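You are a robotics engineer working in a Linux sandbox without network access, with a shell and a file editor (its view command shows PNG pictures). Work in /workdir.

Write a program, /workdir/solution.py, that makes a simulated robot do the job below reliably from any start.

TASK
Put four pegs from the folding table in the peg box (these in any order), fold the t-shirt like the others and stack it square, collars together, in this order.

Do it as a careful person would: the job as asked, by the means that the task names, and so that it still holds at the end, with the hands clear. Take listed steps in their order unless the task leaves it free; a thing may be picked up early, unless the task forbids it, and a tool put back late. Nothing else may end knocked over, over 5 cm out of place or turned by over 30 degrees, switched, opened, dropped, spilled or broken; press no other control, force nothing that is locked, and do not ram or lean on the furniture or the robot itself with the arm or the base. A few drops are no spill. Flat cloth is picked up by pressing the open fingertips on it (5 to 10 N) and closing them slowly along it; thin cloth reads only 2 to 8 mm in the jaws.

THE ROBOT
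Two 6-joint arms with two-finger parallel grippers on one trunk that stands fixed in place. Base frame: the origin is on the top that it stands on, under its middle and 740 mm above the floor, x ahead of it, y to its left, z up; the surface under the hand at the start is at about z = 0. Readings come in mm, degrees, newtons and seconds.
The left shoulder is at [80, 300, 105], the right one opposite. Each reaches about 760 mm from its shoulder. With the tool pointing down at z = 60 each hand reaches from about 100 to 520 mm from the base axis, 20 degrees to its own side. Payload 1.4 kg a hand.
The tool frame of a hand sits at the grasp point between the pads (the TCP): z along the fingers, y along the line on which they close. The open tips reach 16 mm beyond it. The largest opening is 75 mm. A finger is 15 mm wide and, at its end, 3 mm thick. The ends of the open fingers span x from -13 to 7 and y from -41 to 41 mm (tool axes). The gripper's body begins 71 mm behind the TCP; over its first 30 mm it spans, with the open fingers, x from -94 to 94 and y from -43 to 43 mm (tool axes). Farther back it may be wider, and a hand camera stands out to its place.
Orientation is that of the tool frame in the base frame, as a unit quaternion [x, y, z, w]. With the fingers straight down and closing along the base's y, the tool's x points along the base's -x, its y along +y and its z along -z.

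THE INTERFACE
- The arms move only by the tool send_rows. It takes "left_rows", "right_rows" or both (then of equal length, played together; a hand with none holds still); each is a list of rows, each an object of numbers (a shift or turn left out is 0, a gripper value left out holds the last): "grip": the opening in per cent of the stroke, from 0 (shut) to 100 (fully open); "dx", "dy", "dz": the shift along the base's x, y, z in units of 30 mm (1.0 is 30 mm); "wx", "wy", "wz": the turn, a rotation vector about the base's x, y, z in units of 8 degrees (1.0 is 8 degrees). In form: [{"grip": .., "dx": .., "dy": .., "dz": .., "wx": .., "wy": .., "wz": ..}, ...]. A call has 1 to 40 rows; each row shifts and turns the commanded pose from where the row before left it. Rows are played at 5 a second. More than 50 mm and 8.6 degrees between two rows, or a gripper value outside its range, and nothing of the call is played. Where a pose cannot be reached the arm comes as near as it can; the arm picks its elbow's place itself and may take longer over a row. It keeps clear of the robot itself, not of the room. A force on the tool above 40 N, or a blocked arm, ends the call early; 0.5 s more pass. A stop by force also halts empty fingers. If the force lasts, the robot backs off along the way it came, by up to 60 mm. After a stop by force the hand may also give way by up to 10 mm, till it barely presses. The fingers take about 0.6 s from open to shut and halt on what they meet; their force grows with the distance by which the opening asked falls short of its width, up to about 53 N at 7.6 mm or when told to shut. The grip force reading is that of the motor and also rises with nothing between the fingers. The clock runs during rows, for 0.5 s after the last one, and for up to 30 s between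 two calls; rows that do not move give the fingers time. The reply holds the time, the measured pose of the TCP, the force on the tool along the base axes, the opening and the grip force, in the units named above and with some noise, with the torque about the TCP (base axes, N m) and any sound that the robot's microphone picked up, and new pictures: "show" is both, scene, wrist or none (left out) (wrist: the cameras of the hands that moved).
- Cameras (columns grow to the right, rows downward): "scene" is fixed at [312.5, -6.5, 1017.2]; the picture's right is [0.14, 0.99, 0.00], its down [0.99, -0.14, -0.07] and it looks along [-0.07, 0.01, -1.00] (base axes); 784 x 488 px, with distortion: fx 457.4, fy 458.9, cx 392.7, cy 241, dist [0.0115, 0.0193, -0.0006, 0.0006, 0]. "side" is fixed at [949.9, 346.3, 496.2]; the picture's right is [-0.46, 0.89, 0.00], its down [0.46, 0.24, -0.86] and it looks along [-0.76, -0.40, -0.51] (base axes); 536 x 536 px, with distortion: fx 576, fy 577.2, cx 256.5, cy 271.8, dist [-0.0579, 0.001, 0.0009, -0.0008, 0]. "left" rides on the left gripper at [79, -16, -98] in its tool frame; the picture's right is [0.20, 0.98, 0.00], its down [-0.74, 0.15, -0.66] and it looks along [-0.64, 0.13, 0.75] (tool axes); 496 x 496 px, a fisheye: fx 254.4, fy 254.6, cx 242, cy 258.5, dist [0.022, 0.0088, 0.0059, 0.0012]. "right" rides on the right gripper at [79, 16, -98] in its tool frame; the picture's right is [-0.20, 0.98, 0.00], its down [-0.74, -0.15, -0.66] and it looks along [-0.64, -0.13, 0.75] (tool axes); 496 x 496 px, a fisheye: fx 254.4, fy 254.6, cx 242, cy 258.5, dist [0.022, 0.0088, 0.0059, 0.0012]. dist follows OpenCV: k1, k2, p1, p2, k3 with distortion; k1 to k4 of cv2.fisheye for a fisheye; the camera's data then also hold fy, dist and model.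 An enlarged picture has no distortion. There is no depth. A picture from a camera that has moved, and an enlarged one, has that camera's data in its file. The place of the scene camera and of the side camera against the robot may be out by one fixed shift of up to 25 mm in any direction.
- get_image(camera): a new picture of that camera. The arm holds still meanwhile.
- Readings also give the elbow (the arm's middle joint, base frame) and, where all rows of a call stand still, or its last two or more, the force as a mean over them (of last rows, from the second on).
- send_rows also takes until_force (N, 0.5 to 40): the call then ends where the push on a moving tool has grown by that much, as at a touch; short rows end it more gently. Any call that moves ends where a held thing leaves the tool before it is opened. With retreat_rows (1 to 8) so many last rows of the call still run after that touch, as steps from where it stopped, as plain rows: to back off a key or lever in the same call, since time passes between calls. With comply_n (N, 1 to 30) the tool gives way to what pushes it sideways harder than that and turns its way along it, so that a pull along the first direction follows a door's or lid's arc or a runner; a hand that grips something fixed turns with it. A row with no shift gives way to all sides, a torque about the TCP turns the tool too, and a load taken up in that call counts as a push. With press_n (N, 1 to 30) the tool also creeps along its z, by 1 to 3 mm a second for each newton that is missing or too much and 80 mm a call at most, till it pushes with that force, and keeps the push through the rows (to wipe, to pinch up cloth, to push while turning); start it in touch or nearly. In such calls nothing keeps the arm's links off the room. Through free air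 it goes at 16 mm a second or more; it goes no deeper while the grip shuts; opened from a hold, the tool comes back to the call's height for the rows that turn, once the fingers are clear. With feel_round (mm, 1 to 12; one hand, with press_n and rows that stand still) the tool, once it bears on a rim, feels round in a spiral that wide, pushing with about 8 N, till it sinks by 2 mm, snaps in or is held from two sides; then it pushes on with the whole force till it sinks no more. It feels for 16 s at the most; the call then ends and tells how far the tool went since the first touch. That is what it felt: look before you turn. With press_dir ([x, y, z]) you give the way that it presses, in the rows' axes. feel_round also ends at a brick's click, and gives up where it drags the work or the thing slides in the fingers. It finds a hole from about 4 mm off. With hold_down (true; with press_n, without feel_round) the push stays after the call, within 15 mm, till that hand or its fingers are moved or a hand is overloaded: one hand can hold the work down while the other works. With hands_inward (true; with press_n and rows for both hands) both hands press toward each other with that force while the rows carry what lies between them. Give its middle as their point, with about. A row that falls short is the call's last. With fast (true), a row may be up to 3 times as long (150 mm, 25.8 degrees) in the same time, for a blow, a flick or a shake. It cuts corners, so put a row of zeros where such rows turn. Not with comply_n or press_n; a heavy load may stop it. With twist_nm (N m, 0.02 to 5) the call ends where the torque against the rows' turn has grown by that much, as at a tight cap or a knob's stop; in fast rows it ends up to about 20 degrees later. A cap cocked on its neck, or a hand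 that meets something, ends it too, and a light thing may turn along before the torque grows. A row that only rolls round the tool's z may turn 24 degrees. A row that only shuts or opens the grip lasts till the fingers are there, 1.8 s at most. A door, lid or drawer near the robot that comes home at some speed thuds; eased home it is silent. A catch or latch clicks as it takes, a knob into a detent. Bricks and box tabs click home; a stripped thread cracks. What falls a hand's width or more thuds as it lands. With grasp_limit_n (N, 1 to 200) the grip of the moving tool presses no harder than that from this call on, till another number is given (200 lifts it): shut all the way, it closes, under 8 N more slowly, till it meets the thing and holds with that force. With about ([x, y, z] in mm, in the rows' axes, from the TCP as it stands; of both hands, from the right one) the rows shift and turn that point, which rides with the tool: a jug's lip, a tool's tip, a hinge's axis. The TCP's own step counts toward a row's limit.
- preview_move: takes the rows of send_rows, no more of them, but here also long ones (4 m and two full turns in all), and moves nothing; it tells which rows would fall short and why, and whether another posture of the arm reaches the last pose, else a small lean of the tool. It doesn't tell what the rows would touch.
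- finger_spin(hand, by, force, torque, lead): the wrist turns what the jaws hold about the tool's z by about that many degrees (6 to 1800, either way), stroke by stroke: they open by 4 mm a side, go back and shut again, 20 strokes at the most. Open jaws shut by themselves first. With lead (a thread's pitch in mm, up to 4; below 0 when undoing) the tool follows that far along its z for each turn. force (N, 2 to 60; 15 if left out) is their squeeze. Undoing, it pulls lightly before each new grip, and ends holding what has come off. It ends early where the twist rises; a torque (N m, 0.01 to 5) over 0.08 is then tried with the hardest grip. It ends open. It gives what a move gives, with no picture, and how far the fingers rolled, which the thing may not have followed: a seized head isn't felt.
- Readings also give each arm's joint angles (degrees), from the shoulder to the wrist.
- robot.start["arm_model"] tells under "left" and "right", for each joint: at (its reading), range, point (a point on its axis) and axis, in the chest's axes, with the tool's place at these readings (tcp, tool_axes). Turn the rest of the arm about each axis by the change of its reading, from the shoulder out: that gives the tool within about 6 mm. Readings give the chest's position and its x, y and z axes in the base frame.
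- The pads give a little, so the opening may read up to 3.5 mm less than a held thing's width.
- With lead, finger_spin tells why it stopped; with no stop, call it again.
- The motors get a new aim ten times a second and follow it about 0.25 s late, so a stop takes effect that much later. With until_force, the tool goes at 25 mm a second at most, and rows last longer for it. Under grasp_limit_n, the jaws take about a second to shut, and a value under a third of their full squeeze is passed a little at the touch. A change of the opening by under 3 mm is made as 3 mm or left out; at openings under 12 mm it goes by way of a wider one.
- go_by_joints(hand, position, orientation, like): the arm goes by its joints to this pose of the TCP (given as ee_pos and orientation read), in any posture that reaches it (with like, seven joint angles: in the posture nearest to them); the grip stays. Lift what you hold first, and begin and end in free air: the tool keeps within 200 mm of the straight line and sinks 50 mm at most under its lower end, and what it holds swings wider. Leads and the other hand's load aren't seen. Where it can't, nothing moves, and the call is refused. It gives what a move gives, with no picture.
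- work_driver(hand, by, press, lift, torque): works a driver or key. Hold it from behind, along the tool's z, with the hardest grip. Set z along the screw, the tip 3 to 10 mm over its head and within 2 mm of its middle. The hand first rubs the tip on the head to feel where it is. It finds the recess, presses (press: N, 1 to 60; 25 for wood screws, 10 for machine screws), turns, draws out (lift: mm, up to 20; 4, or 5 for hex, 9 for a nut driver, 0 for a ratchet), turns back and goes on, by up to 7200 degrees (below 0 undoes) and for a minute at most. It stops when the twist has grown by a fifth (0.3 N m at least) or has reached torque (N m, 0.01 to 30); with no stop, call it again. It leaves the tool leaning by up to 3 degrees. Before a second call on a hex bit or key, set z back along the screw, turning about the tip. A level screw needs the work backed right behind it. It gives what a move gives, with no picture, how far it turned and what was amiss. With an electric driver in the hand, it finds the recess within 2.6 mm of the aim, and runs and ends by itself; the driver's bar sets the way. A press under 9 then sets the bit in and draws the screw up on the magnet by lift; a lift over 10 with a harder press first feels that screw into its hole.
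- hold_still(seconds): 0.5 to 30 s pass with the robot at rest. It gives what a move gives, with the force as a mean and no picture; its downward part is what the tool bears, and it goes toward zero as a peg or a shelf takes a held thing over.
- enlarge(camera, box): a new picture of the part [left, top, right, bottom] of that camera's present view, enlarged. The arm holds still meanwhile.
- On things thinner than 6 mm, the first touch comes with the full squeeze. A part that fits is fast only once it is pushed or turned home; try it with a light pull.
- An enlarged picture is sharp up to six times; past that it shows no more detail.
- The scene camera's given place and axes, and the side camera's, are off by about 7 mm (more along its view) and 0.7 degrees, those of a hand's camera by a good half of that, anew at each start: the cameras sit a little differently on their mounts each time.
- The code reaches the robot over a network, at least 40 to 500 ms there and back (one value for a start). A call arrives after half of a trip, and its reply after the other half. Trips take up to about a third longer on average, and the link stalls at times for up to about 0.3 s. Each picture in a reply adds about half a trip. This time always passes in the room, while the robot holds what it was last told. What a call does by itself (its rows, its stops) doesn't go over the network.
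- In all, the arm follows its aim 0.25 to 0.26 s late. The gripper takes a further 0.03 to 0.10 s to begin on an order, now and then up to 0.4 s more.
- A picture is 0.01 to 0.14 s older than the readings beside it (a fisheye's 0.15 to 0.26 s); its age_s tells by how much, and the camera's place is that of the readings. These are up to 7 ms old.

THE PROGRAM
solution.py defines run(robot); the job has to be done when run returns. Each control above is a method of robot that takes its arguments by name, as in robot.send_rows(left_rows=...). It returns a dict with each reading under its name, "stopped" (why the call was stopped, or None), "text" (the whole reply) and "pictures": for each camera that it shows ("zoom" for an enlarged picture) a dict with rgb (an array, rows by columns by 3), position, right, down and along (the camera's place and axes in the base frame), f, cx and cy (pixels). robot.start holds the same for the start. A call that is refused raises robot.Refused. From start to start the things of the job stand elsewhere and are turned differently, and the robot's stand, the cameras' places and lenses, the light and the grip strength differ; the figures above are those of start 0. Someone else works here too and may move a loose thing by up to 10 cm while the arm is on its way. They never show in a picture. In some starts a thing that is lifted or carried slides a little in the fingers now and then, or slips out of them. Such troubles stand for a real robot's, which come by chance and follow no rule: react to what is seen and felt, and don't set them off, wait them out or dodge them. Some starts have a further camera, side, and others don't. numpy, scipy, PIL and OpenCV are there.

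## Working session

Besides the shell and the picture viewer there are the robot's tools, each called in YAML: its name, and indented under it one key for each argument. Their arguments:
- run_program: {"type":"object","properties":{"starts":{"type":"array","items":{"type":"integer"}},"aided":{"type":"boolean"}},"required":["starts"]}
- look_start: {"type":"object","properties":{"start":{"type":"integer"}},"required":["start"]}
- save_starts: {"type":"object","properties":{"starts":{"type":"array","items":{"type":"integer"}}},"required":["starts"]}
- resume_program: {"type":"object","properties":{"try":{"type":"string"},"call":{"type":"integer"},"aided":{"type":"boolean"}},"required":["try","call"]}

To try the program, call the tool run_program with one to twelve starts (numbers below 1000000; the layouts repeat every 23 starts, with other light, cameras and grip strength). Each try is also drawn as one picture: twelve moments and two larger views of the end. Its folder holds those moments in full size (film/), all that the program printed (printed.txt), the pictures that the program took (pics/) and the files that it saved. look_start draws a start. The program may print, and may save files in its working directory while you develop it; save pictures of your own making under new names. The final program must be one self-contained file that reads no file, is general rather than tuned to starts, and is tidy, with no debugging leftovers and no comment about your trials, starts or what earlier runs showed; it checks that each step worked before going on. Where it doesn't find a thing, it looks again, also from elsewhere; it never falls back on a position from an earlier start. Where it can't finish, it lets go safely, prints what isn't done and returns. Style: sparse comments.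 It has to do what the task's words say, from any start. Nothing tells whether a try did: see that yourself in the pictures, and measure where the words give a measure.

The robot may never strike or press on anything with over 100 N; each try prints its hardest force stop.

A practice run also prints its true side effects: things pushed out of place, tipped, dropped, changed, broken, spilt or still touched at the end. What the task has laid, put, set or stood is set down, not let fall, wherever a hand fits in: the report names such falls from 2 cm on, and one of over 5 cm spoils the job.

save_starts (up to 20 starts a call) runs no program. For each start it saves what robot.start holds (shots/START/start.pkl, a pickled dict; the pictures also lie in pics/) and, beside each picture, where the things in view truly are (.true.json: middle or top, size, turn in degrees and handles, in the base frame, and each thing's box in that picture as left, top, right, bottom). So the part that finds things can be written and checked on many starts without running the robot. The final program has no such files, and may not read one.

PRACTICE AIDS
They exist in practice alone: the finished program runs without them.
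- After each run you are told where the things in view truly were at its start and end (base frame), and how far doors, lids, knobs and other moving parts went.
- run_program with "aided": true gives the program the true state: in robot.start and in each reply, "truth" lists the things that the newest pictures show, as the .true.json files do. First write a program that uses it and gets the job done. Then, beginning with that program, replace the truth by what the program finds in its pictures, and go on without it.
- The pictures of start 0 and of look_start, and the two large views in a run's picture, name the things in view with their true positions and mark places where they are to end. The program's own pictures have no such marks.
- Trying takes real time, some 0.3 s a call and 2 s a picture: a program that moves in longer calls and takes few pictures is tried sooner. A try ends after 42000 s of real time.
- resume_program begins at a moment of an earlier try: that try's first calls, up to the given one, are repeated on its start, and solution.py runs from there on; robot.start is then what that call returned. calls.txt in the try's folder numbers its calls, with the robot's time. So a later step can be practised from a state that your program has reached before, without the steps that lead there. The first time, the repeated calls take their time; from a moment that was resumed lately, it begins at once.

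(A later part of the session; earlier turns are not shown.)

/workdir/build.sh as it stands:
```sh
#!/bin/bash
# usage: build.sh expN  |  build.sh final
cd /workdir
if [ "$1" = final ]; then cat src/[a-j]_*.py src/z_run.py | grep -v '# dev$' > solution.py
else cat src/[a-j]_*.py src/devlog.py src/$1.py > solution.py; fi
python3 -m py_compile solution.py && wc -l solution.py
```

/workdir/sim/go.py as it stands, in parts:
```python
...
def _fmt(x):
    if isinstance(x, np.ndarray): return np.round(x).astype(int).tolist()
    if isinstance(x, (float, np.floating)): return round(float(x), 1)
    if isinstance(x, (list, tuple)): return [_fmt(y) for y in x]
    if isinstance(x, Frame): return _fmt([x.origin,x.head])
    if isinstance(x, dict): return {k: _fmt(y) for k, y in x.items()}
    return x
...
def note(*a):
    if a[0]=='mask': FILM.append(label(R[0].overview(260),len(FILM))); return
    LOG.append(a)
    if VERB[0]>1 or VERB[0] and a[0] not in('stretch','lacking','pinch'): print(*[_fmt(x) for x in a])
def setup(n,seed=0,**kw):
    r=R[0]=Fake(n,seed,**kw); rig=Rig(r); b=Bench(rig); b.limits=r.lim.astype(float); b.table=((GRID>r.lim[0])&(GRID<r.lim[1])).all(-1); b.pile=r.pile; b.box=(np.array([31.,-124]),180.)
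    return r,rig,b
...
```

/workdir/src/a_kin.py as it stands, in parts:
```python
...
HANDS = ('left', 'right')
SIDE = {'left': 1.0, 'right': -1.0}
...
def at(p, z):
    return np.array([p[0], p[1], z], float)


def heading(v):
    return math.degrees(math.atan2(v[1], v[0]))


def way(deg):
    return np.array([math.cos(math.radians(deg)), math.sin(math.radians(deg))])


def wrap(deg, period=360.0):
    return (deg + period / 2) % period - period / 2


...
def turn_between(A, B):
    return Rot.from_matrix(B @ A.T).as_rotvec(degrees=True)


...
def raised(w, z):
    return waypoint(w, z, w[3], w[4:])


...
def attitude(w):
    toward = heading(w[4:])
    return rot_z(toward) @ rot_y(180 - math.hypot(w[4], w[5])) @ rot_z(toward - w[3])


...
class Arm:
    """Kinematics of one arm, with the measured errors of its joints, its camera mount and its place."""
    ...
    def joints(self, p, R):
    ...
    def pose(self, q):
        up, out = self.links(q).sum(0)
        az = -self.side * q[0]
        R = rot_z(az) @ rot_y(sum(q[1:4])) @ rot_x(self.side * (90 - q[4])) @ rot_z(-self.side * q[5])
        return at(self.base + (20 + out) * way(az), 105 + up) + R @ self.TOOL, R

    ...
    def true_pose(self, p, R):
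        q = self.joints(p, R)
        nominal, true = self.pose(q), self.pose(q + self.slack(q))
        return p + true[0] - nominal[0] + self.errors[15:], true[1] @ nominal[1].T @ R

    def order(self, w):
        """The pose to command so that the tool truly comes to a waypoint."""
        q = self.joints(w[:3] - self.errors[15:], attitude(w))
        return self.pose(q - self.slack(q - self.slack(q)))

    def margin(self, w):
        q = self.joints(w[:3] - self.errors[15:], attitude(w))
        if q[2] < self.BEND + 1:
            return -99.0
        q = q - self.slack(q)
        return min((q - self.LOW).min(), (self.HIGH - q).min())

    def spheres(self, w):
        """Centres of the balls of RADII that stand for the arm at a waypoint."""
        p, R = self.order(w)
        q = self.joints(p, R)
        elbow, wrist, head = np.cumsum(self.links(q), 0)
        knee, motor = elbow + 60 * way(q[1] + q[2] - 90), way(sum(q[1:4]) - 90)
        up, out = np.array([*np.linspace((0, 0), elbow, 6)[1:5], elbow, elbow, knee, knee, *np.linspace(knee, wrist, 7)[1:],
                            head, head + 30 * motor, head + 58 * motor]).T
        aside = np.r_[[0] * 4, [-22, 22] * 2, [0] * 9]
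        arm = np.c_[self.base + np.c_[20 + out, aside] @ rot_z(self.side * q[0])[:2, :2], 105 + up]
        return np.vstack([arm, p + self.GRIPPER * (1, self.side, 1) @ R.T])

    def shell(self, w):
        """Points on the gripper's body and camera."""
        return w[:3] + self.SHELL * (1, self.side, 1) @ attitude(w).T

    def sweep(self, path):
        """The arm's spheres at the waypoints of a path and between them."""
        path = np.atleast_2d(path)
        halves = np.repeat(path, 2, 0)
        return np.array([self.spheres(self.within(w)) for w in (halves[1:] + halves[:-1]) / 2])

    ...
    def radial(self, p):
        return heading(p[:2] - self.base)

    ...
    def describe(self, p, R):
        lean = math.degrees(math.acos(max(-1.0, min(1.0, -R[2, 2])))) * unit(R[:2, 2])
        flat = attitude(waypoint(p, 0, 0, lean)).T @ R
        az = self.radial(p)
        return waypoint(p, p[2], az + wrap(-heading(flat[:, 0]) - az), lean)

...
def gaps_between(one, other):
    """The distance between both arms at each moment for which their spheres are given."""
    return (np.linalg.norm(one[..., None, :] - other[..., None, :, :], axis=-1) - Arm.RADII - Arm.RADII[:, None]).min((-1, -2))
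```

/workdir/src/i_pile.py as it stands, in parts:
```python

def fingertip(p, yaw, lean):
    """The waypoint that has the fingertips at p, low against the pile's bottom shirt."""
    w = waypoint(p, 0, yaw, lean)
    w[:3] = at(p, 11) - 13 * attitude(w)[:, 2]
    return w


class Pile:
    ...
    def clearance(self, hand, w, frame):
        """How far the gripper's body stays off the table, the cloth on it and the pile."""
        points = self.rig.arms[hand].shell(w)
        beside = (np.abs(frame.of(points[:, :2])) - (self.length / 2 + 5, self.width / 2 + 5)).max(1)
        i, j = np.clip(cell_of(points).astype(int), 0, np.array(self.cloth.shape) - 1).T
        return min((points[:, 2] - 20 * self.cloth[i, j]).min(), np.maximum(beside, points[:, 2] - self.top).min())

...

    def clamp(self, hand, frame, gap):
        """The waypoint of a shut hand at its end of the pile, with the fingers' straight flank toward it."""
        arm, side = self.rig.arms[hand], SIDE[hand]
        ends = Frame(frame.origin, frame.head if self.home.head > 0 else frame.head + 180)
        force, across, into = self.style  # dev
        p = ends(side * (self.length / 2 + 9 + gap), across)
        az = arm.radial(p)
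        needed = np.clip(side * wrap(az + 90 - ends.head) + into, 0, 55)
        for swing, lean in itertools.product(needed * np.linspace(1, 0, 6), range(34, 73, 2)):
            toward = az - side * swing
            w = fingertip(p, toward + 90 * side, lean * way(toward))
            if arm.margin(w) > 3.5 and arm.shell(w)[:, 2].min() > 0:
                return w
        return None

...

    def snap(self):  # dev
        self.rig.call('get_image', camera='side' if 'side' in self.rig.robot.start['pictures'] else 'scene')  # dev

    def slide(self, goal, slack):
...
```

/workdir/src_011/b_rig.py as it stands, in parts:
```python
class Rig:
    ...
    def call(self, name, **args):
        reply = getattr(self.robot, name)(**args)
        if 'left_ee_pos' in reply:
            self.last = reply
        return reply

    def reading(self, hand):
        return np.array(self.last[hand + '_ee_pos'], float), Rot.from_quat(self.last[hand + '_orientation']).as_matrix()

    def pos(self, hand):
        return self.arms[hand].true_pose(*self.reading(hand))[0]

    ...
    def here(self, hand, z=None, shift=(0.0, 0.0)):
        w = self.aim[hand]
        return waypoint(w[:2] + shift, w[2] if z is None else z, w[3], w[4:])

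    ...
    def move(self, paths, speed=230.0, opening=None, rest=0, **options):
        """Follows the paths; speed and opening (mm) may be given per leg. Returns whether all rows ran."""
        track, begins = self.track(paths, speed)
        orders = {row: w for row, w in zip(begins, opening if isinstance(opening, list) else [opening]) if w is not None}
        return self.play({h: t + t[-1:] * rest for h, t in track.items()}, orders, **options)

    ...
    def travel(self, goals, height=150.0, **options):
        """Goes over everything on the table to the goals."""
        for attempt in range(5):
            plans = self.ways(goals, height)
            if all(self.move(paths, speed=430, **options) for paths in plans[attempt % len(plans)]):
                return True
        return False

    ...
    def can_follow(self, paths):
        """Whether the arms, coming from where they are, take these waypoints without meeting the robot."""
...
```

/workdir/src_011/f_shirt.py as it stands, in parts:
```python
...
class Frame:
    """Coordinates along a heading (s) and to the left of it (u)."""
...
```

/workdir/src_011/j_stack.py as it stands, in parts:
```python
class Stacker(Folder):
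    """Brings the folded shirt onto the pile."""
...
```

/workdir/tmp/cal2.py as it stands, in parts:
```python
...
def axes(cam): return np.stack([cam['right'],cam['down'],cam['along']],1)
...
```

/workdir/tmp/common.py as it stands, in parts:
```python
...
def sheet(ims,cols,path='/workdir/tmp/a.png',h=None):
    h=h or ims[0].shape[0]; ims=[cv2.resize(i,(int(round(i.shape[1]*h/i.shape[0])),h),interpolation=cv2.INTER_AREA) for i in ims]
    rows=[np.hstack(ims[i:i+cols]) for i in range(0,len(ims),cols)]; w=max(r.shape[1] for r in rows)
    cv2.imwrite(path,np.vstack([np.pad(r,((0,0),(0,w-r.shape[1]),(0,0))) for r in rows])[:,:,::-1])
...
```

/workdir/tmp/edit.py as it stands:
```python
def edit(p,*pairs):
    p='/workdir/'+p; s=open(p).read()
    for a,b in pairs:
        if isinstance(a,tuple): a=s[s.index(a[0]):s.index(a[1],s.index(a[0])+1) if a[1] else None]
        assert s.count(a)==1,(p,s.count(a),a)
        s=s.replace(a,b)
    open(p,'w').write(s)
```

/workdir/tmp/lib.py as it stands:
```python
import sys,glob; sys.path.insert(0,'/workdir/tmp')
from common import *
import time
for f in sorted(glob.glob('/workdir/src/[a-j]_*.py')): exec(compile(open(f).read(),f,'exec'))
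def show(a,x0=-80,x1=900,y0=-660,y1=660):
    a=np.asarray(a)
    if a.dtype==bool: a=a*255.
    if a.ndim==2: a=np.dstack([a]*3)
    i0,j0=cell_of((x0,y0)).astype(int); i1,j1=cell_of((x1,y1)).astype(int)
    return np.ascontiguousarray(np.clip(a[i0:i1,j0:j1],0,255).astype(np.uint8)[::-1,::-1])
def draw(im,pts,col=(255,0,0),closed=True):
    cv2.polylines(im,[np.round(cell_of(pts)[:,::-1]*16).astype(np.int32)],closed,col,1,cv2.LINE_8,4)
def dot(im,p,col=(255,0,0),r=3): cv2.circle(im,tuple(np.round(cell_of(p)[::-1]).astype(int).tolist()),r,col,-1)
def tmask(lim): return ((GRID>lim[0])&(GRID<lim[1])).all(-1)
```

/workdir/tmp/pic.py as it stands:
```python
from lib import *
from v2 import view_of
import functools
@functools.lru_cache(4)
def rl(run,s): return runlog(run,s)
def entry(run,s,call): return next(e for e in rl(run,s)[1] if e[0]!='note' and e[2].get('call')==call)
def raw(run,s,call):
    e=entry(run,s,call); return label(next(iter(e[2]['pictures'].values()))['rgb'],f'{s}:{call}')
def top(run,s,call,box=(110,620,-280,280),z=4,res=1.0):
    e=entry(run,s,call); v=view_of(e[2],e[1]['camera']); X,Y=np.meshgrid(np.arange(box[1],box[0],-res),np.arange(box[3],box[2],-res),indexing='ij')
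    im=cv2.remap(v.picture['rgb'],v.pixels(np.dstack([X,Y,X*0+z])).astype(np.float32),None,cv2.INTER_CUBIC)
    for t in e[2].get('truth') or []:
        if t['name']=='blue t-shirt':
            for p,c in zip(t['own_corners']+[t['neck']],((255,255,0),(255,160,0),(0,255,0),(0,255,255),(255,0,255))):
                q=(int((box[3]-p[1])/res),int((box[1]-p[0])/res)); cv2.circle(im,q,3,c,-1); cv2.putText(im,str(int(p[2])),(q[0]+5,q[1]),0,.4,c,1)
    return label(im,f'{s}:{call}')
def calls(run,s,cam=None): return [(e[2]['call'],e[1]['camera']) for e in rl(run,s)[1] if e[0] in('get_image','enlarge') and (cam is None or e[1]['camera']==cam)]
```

```bash
cd /workdir; for s in 4 11 22; do echo "== $s"; grep -A11 "^squeeze" runs/012_start$s/log.txt | grep -v "# shirt" | grep -v get_image | cut -c1-330 | head -$([ $s = 4 ] && echo 19 || echo 9); done
```

```text
== 4
squeeze [17, 35, 20] [[681.6, -124.9], -108.23] [[500.0, 20.0], -45.0] {'left': [[664.1, -38.8, 19.7, 51.8, 37.7, -29.7], [398.5, 69.4, 21.8, 56.3, 28.3, -18.9]], 'right': [[613.6, -197.5, 21.8, -82.4, 33.7, 4.5], [535.0, -73.3, 21.8, -25.0, 14.4, 30.8]]}
  #121 t=200.6 +7s send_rows 16 l[682, 25, 111] w0.0 F[-9, 2, -2] r[599, -247, 109] w0.0 F[3, 0, 2]
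  #122 t=202.6 +4s send_rows 7 l[684, 25, 23] w0.0 F[6, -2, 0] r[599, -247, 24] w0.0 F[-1, 0, 1]
  #123 t=205.0 +8s send_rows 8 l[685, -3, 14] w0.0 F[16, 0, 0] r[614, -225, 16] w0.0 F[-5, -5, 1]
lag {'left': [0.0, 0.0, -3.2, 0.0, 0.0, 0.0], 'right': [0.0, 0.0, -2.1, 0.0, 0.0, 0.0]} {'left': [20.6, 36.0, -2.7], 'right': [0.7, -27.8, -3.2]}
  #125 t=209.4 +27s send_rows 18 l[404, 81, 16] w0.0 F[2, 3, 1] r[563, -95, 19] w0.0 F[0, -4, -1]
lag {'left': [5.3, 11.5, -2.2], 'right': [27.9, -22.1, -0.7]}
  #127 t=210.8 +15s send_rows 3 l[371, 96, 17] w0.0 F[-1, -2, 0] r[573, -108, 21] w0.0 F[-12, 0, -1]
--
squeeze [17, 35, 20] [[500.7, 20.2], -42.91] [[682.3, -125.8], -108.07] {'left': [[397.7, 66.1, 21.8, 55.7, 28.1, -19.1], [664.5, -39.8, 19.7, 51.9, 37.8, -29.6]], 'right': [[538.8, -71.4, 21.8, -22.9, 13.2, 31.3], [614.5, -198.5, 21.8, -82.5, 33.7, 4.4]]}
  #132 t=219.4 +4s send_rows 13 l[367, 92, 110] w0.0 F[4, -3, 1] r[582, -107, 103] w0.0 F[8, 1, 0]
  #133 t=221.4 +3s send_rows 7 l[367, 94, 24] w0.0 F[-1, 0, 0] r[581, -106, 21] w0.0 F[4, 1, 0]
  #134 t=223.4 +9s send_rows 7 l[384, 77, 16] w0.0 F[-7, 8, 7] r[559, -86, 17] w0.0 F[5, -2, -1]
lag {'left': [0.0, 0.0, -1.9, 0.0, 0.0, 0.0], 'right': [0.0, 0.0, 0.8, 0.0, 0.0, 0.0]} {'left': [-13.6, 10.9, -3.8], 'right': [20.3, -14.6, -5.5]}
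  #136 t=225.6 +15s send_rows 18 l[365, 86, 19] w0.5 F[1, -1, 6] r[565, -125, 17] w0.0 F[-7, -1, 0] stopped in row 7 (left hand): the force on the tool passed its limit at 40 N (the readings are from after the stop); the commanded pose is now the measured one
lag {'left': [0.0, 0.0, 0.0], 'right': [0.0, 0.0, 0.0]}
  #138 t=227.1 +3s send_rows 3 l[394, 75, 147] w0.0 F[-6, 3, -4] r[566, -127, 154] w0.0 F[-14, 0, -6]
== 11
squeeze [7, 35, 20] [[686.5, -65.1], -102.43] [[500.0, 20.0], -45.0] {'left': [[665.8, 42.2, 20.4, 57.6, 37.1, -23.6], [393.5, 74.6, 21.8, 56.3, 28.3, -18.9]], 'right': [[623.4, -157.4, 21.8, -77.4, 33.2, 7.4], [544.6, -83.3, 21.8, -25.0, 14.4, 30.8]]}
  #114 t=224.3 +5s send_rows 14 l[670, 84, 117] w0.0 F[7, -2, 3] r[611, -197, 115] w0.0 F[-1, 0, 2]
  #115 t=226.6 +3s send_rows 7 l[674, 86, 25] w0.0 F[-5, 1, -1] r[613, -197, 26] w0.0 F[-1, 0, 0]
  #116 t=228.6 +4s send_rows 6 l[673, 56, 26] w0.0 F[-4, 3, 2] r[623, -167, 19] w0.0 F[-2, -2, 0]
lag {'left': [0.0, 0.0, -4.8, 0.0, 0.0, 0.0], 'right': [0.0, 0.0, -4.3, 0.0, 0.0, 0.0]} {'left': [6.8, 13.8, 10.1], 'right': [0.0, -10.0, 1.9]}
  #118 t=233.6 +11s send_rows 18 l[394, 76, 14] w0.0 F[1, 0, 0] r[544, -85, 19] w0.0 F[-3, 1, 0]
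lag {'left': [0.9, 1.0, -2.5], 'right': [-0.2, -1.5, 1.5]}
  #120 t=235.5 +3s send_rows 2 l[373, 96, 15] w0.0 F[3, -3, 2] r[568, -108, 19] w0.0 F[-14, -1, -2]
--
== 22
squeeze [17, 35, 20] [[680.1, -70.4], -59.46] [[500.0, 20.0], -45.0] {'left': [[600.9, -14.4, 21.8, 61.6, 29.9, -16.2], [398.8, 69.1, 21.8, 56.3, 28.3, -18.9]], 'right': [[682.6, -162.3, 17.1, -39.5, 39.4, 47.9], [534.8, -73.0, 21.8, -25.0, 14.4, 30.8]]}
  #114 t=193.9 +8s send_rows 14 l[568, 35, 115] w0.0 F[-1, 1, 2] r[714, -216, 112] w0.0 F[4, 0, 1]
  #115 t=195.9 +4s send_rows 7 l[569, 34, 27] w0.0 F[0, 0, 0] r[715, -218, 18] w0.0 F[-4, 0, 0]
  #116 t=198.2 +7s send_rows 8 l[591, 12, 11] w0.0 F[-14, 11, 1] r[700, -196, 10] w0.0 F[5, -5, 0]
lag {'left': [0.0, 0.0, -5.1, 0.0, 0.0, 0.0], 'right': [0.0, 0.0, -1.7, 0.0, 0.0, 0.0]} {'left': [-10.2, 25.9, -6.2], 'right': [17.8, -34.2, -5.4]}
  #118 t=201.9 +13s send_rows 14 l[396, 69, 15] w0.0 F[7, -3, 0] r[535, -74, 15] w0.0 F[3, 0, 0]
lag {'left': [-2.7, 0.4, -2.1], 'right': [0.2, -0.7, -4.7]}
  #120 t=203.4 +3s send_rows 3 l[369, 96, 15] w0.0 F[3, -2, -1] r[569, -108, 21] w0.0 F[-9, -2, -2]
```

```bash
cd /workdir/tmp; cat > q.py <<'E'
from pic import *
ims=[]
for s in (4,11,22,8):
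    L=rl('012',s)[1]; i=next(i for i,e in enumerate(L) if e[0]=='note' and e[1][0]=='squeeze')
    c=[e[2]['call'] for e in L[i:] if e[0]=='get_image'][:2]
    ims+=[raw('012',s,k) for k in c]
sheet(ims,4,h=400)
E
python3 q.py
```

```text
(no output)
```

View /workdir/tmp/a.png

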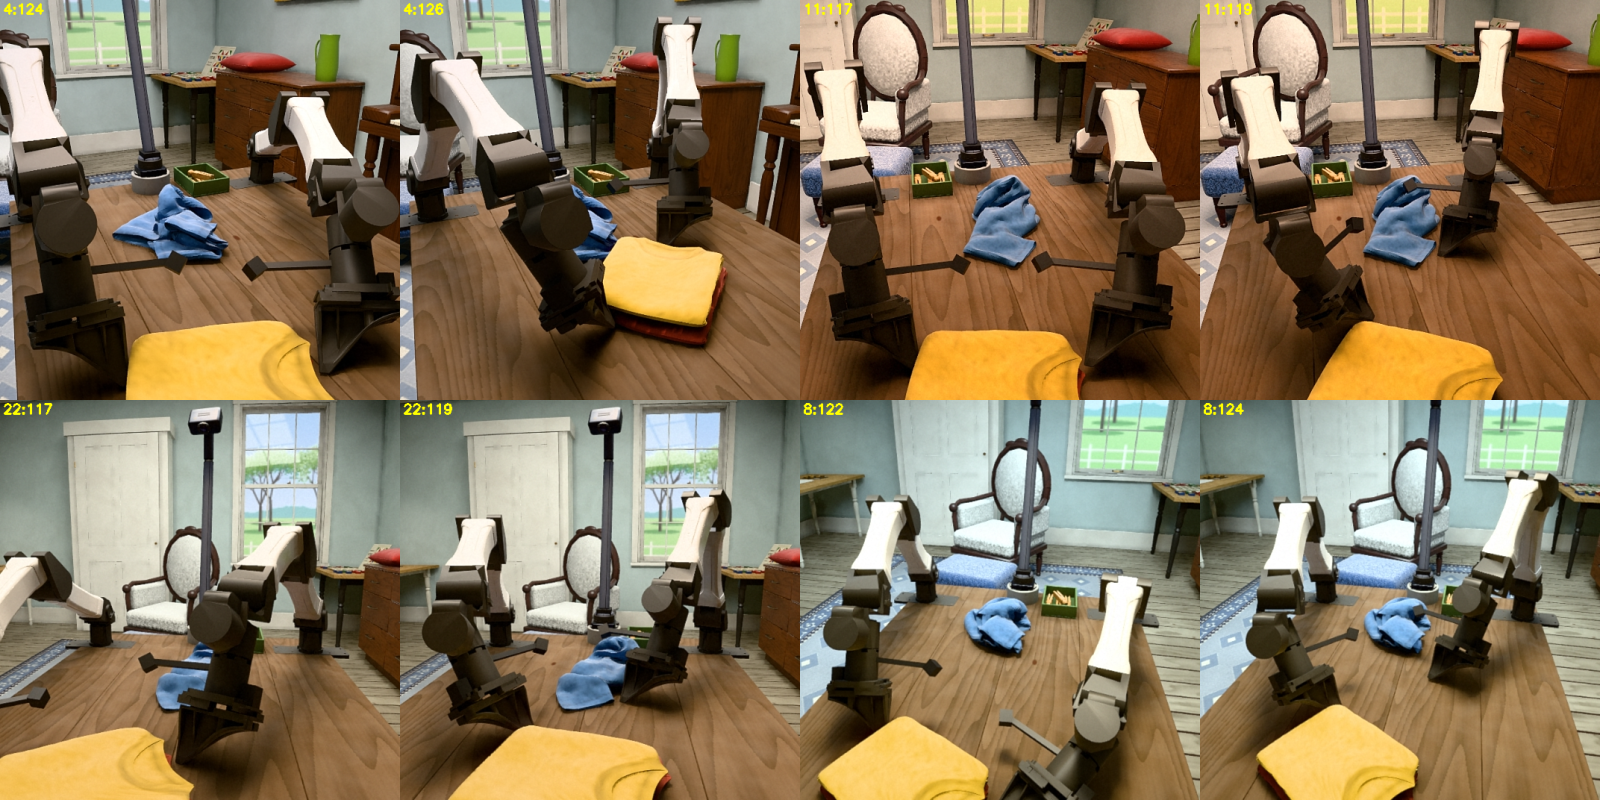

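```bash
cd /workdir/tmp; cat > q.py <<'E'
from pic import *
D=[[] for _ in range(6)]
def jac(arm,q):
    p,R=arm.pose(q); J=np.zeros((6,6))
    for i in range(6):
        d=np.zeros(6); d[i]=0.01; p2,R2=arm.pose(q+d); J[:3,i]=(p2-p)/1000/np.radians(.01); J[3:,i]=turn_between(R,R2)/.01
    return J
for s in (4,27,8,31,10,33,11,34,19,42,22,45):
    L=rl('012',s)[1]
    for i,e in enumerate(L):
        if e[0]=='get_image' and L[i-1][0]=='note' and L[i-1][1][0]=='lag' or e[0]=='get_image' and i>2 and L[i-2][0]=='note' and L[i-2][1][0]=='lag':
            r=next(x[2] for x in L[i::-1] if x[0]=='send_rows'); out=[]
            first=len(next(x for x in L[i::-1] if x[0]=='note')[1])==3
            for h in HANDS:
                arm=Arm(h); arm.errors=r['errors'][h]; aim=e[2]['aim'][h]
                qc=arm.joints(*arm.order(aim)); q=arm.joints(*r['reading'][h]); tau=jac(arm,q).T@np.r_[r[h+'_ft_force'],r[h+'_torque']]
                for j in range(6): D[j].append((np.radians(q[j]-qc[j]),tau[j]))
                w=arm.describe(*arm.true_pose(*r['reading'][h])); tip=w[:3]+16*attitude(w)[:,2]
                out.append(f"{h[0]} dq{np.round(q-qc).astype(int).tolist()} dir {heading(aim[4:]):.0f}>{heading(w[4:]):.0f} tipz {tip[2]:.0f} F{np.round(r[h+'_ft_force']).astype(int).tolist()}")
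            if first and s in (4,8,10,11,19,22): print(s,*out)
for j in range(6):
    a=np.array(D[j]); k=np.polyfit(a[:,0],a[:,1],1); print(j,np.round(k,2),'res',np.std(a[:,1]-np.polyval(k,a[:,0])).round(2),'range',np.abs(a[:,1]).max().round(1))
E
python3 q.py
```

```text
4 l dq[-2, 0, 0, 1, 4, 0] dir -38>-30 tipz 4 F[16, 0, 0] r dq[-2, 0, 0, 2, 3, -1] dir 8>0 tipz 3 F[-5, -5, 1]
4 l dq[-1, -2, 1, 4, 0, -1] dir -34>-35 tipz 2 F[-7, 8, 7] r dq[-1, 2, -3, -1, 2, -1] dir 67>61 tipz 4 F[5, -2, -1]
8 l dq[-2, 2, -2, 1, 2, 0] dir -44>-39 tipz -4 F[4, 2, -1] r dq[-2, -1, 0, 2, 1, -1] dir 14>11 tipz 4 F[-3, -4, 1]
10 l dq[-2, -1, 1, -1, 2, 0] dir -38>-33 tipz 18 F[-3, 5, 1] r dq[-2, 1, -2, 1, 2, -1] dir 18>14 tipz 5 F[-4, -4, 0]
10 l dq[-2, 0, 0, -1, 3, 0] dir -33>-28 tipz 5 F[3, 2, 0] r dq[-1, -2, 2, 2, 2, 0] dir 16>12 tipz 1 F[2, -1, 0]
11 l dq[-1, -2, 1, -1, 1, 0] dir -32>-30 tipz 14 F[-4, 3, 2] r dq[-1, -1, 1, 0, 0, -1] dir 13>12 tipz 6 F[-2, -2, 0]
11 l dq[-2, 0, 0, -1, 3, 0] dir -39>-34 tipz 15 F[-6, 6, 1] r dq[-2, -1, 1, 1, 3, -1] dir 14>7 tipz 5 F[5, -5, 2]
11 l dq[-2, -1, 0, 0, 1, -1] dir -37>-33 tipz 11 F[13, 1, 1] r dq[-1, -1, 1, 0, 1, -1] dir 19>16 tipz 7 F[-5, -4, 1]
19 l dq[-2, -2, 2, 0, 3, 0] dir -29>-24 tipz 16 F[-5, 6, 2] r dq[-3, 0, 0, -1, 3, -1] dir 33>27 tipz -1 F[-1, -4, -1]
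19 l dq[-2, 1, 0, 0, 2, 0] dir -43>-38 tipz -2 F[0, 3, -1] r dq[-1, -1, 2, 1, 2, 0] dir 18>14 tipz 2 F[-4, -4, 1]
19 l dq[-2, -1, 1, -1, 2, 0] dir -34>-30 tipz 15 F[-2, 3, 2] r dq[-2, -1, 2, -1, 1, -1] dir 21>18 tipz 8 F[-4, -3, 1]
22 l dq[-1, -1, 1, 5, 2, -1] dir -28>-24 tipz -3 F[-14, 11, 1] r dq[-2, 0, 0, -2, 4, 0] dir 51>43 tipz 2 F[5, -5, 0]
0 [7.502e+01 5.000e-02] res 0.63 range 4.9
1 [16.09 -0.13] res 0.65 range 3.0
2 [ 7.19 -0.02] res 1.14 range 3.8
3 [12.61  0.07] res 0.86 range 3.4
4 [10.98  0.05] res 0.24 range 1.7
5 [ 9.46 -0.01] res 0.14 range 0.6
```

```bash
cd /workdir/tmp; cat > q.py <<'E'
from edit import edit
edit('src/a_kin.py',("    RADII = ","    STIFFNESS = np.array([80.0, 80, 80, 10, 10, 10])\n    RADII = "),
("    def spheres(self, w):",'''    def pressing(self, w, force):
        """The waypoint to aim at so that the soft arm, held at w, pushes with a force."""
        q = self.joints(w[:3], attitude(w))
        tips = np.array([p + 14 * R[:, 2] for p, R in map(self.pose, np.vstack([q, q + np.eye(6)]))])
        levers = np.degrees(tips[1:] - tips[0]) / 1000
        return self.describe(*self.pose(q + np.degrees(levers @ force / self.STIFFNESS)))

    def spheres(self, w):'''))
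edit('src/i_pile.py',("def fingertip(p, yaw, lean):","def fingertip(p, yaw, lean, z=11.0):"),("at(p, 11) - 13","at(p, z) - 13"),
(("    def clamp(","    def snap"),'''    def clamp(self, hand, frame, gap, roll, steepest):
        """The waypoint of a shut hand at its end of the pile, with the fingers' straight flank toward it."""
        arm, side = self.rig.arms[hand], SIDE[hand]
        ends = Frame(frame.origin, frame.head if self.home.head > 0 else frame.head + 180)
        force, across, into, z = self.style  # dev
        p = ends(side * (self.length / 2 + 5 + gap), across)
        az = arm.radial(p)
        needed = np.clip(side * wrap(az + 90 - ends.head) + into, 0, 55)
        for swing, lean in itertools.product(needed * np.linspace(1, 0, 6), range(steepest, 73, 2)):
            toward = az - side * swing
            w = fingertip(p, toward + roll * side, lean * way(toward), z)
            if arm.margin(w) > 3.5 and arm.shell(w)[:, 2].min() > 0:
                return w
        return None

    def clamps(self, hand, frames):
        """(cost, path, spheres) of the ways in which a hand can press on its end of the pile on the way through frames."""
        arm, found = self.rig.arms[hand], []
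        force = self.style[0]  # dev
        for roll, steepest in itertools.product((70, 90, 110), (22, 34, 48)):
            path = [self.clamp(hand, frame, gap, roll, steepest) for frame, gap in zip(frames, [24] + [0] * (len(frames) - 2) + [20])]
            if all(w is not None for w in path):
                cost = 0.1 * abs(roll - 90) + 0.1 * abs(steepest - 34) - min(0, *(self.clearance(hand, w, f) for w, f in zip(path, frames)))
                for i, frame in list(enumerate(frames))[2:-1]:
                    push = frame.axes[0] * math.copysign(force, frame.axes[0] @ (frame.origin - path[i][:2]))
                    path[i] = arm.pressing(path[i], at(push, 0))
                found.append((cost, path, arm.sweep(path)))
        return found

    def squeeze(self, goal, pull=0):
        """Takes the pile between both hands and slides it toward a frame."""
        rig, start = self.rig, self.frame
        for share in (1, 0.85, 0.6):
            frames = [Frame(start.origin + k * (goal.origin - start.origin), start.head + k * (goal.head - start.head))
                      for k in share * np.array([0, 0, 0, 0.25, 0.5, 0.75, 1, 1])]
            ranked = sorted(((a[0] + b[0] + max(0, 12 - gaps_between(a[2], b[2]).min()), dict(zip(HANDS, (a[1], b[1]))))
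                             for a, b in itertools.product(*(self.clamps(h, frames) for h in HANDS))), key=lambda option: option[0])
            note('ranked', [r[0] for r in ranked[:9:2]])  # dev
            paths = next((paths for _, paths in ranked[:9:2] if rig.can_follow({h: [raised(p[0], 110)] + p for h, p in paths.items()})), None)
            if paths is None:
                continue
            note('squeeze', self.style, start, frames[-1], {h: (p[1], p[2], p[-2]) for h, p in paths.items()})  # dev
            rig.travel({h: raised(p[0], 110) for h, p in paths.items()}, opening=0)
            rig.move({h: [raised(p[0], p[0][2] + 25), *p[:3]] for h, p in paths.items()}, speed=[150, 60, 50, 60], rest=2)
            self.snap()  # dev
            for i in range(3, 7):
                done = rig.move({h: p[i] for h, p in paths.items()}, speed=70)
                self.snap()  # dev
                if not done:
                    break
            if done:
                self.frame = frames[-1]
                rig.move({h: p[7] for h, p in paths.items()}, speed=100)
            rig.move({h: rig.here(h, 150) for h in HANDS})
            return True
        return False

'''),
("        self.rig.call('get_image', camera='side' if 'side' in self.rig.robot.start['pictures'] else 'scene')  # dev\n","""        r = self.rig.call('get_image', camera='right')  # dev
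        note('SNAP', [(t['name'][7], t['centre'][:2], t['yaw'] - 90) for t in r.get('truth') or [] if 'folded' in t['name']], [self.rig.pos(h) + 16 * self.rig.reading(h)[1][:, 2] for h in HANDS], [np.array(self.rig.last[h + '_ft_force'][:2]) for h in HANDS])  # dev
"""))
edit('src/exp9.py',(("        styles=","        k=int"),"        styles=[(6,20,15,15),(9,20,15,15),(12,20,15,15),(9,0,15,15),(9,35,20,15),(9,20,15,21)]\n"))
E
python3 q.py; cd ../sim; cat > t11.py <<'E'
from go import *
from go import _fmt
VERB[0]=0
for n in eval(sys.argv[1]):
    r,rig,b=setup(n,1,heap='none')
    t=time.time(); c=Stacker(b); P=c.pile; P.snap=lambda:None
    for st in ((6,20,15,15),(12,20,15,15),(9,0,15,15)):
        P.style=st; P.frame=P.home; LOG.clear()
        a=P.squeeze(Frame((500,20),-45)); f=P.frame
        print([l for l in LOG if 'ranked' in str(l)][:1])
        print(n,st,a,_fmt(f),round(time.time()-t))
E
python3 t11.py '(4,8,19,22)' 2>&1 | cut -c1-220
```

```text
[('ranked', [np.float64(0.3761955740067435), np.float64(1.7761955740067437), np.float64(2.32193372497386), np.float64(2.9926433760452626), np.float64(3.435563410450242)])]
4 (6, 20, 15, 15) True [[500, 20], -45.0] 12
[('ranked', [np.float64(1.7997338891420982), np.float64(3.5219337249738603), np.float64(4.921933724973861), np.float64(6.577946743353019), np.float64(6.837314579796517)])]
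4 (12, 20, 15, 15) True [[500, 20], -45.0] 13
[('ranked', [np.float64(1.9836806906312405), np.float64(3.7294188415983998), np.float64(4.342352951719578), np.float64(4.9294188415984), np.float64(5.1294188415984)])]
4 (9, 0, 15, 15) True [[500, 20], -45.0] 14
[('ranked', [np.float64(4.4189946017637425), np.float64(5.764732752730888), np.float64(6.3647327527308875), np.float64(7.164732752730888), np.float64(7.564732752730888)])]
8 (6, 20, 15, 15) True [[500, 20], -45.0] 13
[('ranked', [np.float64(7.478362438207269), np.float64(8.177666862852066), np.float64(9.377666862852067), np.float64(10.222302146314187), np.float64(11.422302146314188)])]
8 (12, 20, 15, 15) True [[500, 20], -45.0] 13
[('ranked', [np.float64(13.38859765252142), np.float64(14.788597652521421), np.float64(15.18859765252142), np.float64(15.801531762642599), np.float64(16.588597652521422)])]
8 (9, 0, 15, 15) True [[500, 20], -45.0] 14
[('ranked', [np.float64(0.05426184903294029), 1.4000000000000001, np.float64(1.89499791604963), np.float64(2.0542618490329403), 2.6000000000000005])]
19 (6, 20, 15, 15) True [[500, 20], -45.0] 12
[('ranked', [np.float64(0.05426184903294029), 1.4000000000000001, np.float64(1.89499791604963), np.float64(2.0542618490329403), 2.6000000000000005])]
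19 (12, 20, 15, 15) True [[500, 20], -45.0] 13
[('ranked', [np.float64(0.054261849032855025), 1.4000000000000001, np.float64(1.67367172745372), np.float64(2.054261849032855), 2.8000000000000003])]
19 (9, 0, 15, 15) True [[500, 20], -45.0] 14
[('ranked', [np.float64(0.7526566167848046), np.float64(1.9526566167848047), np.float64(2.152656616784805), np.float64(2.7526566167848046), np.float64(3.352656616784805)])]
22 (6, 20, 15, 15) True [[500, 20], -45.0] 12
[('ranked', [np.float64(0.7526566167848046), np.float64(1.9526566167848047), np.float64(2.152656616784805), np.float64(2.7526566167848046), np.float64(3.352656616784805)])]
22 (12, 20, 15, 15) True [[500, 20], -45.0] 12
[('ranked', [np.float64(0.3219337249738601), np.float64(1.67367172745372), np.float64(1.7219337249738602), np.float64(2.32193372497386), np.float64(2.9219337249738606)])]
22 (9, 0, 15, 15) True [[500, 20], -45.0] 13
```

```bash
cd /workdir; ./build.sh exp9
```

```text
1912 solution.py
```

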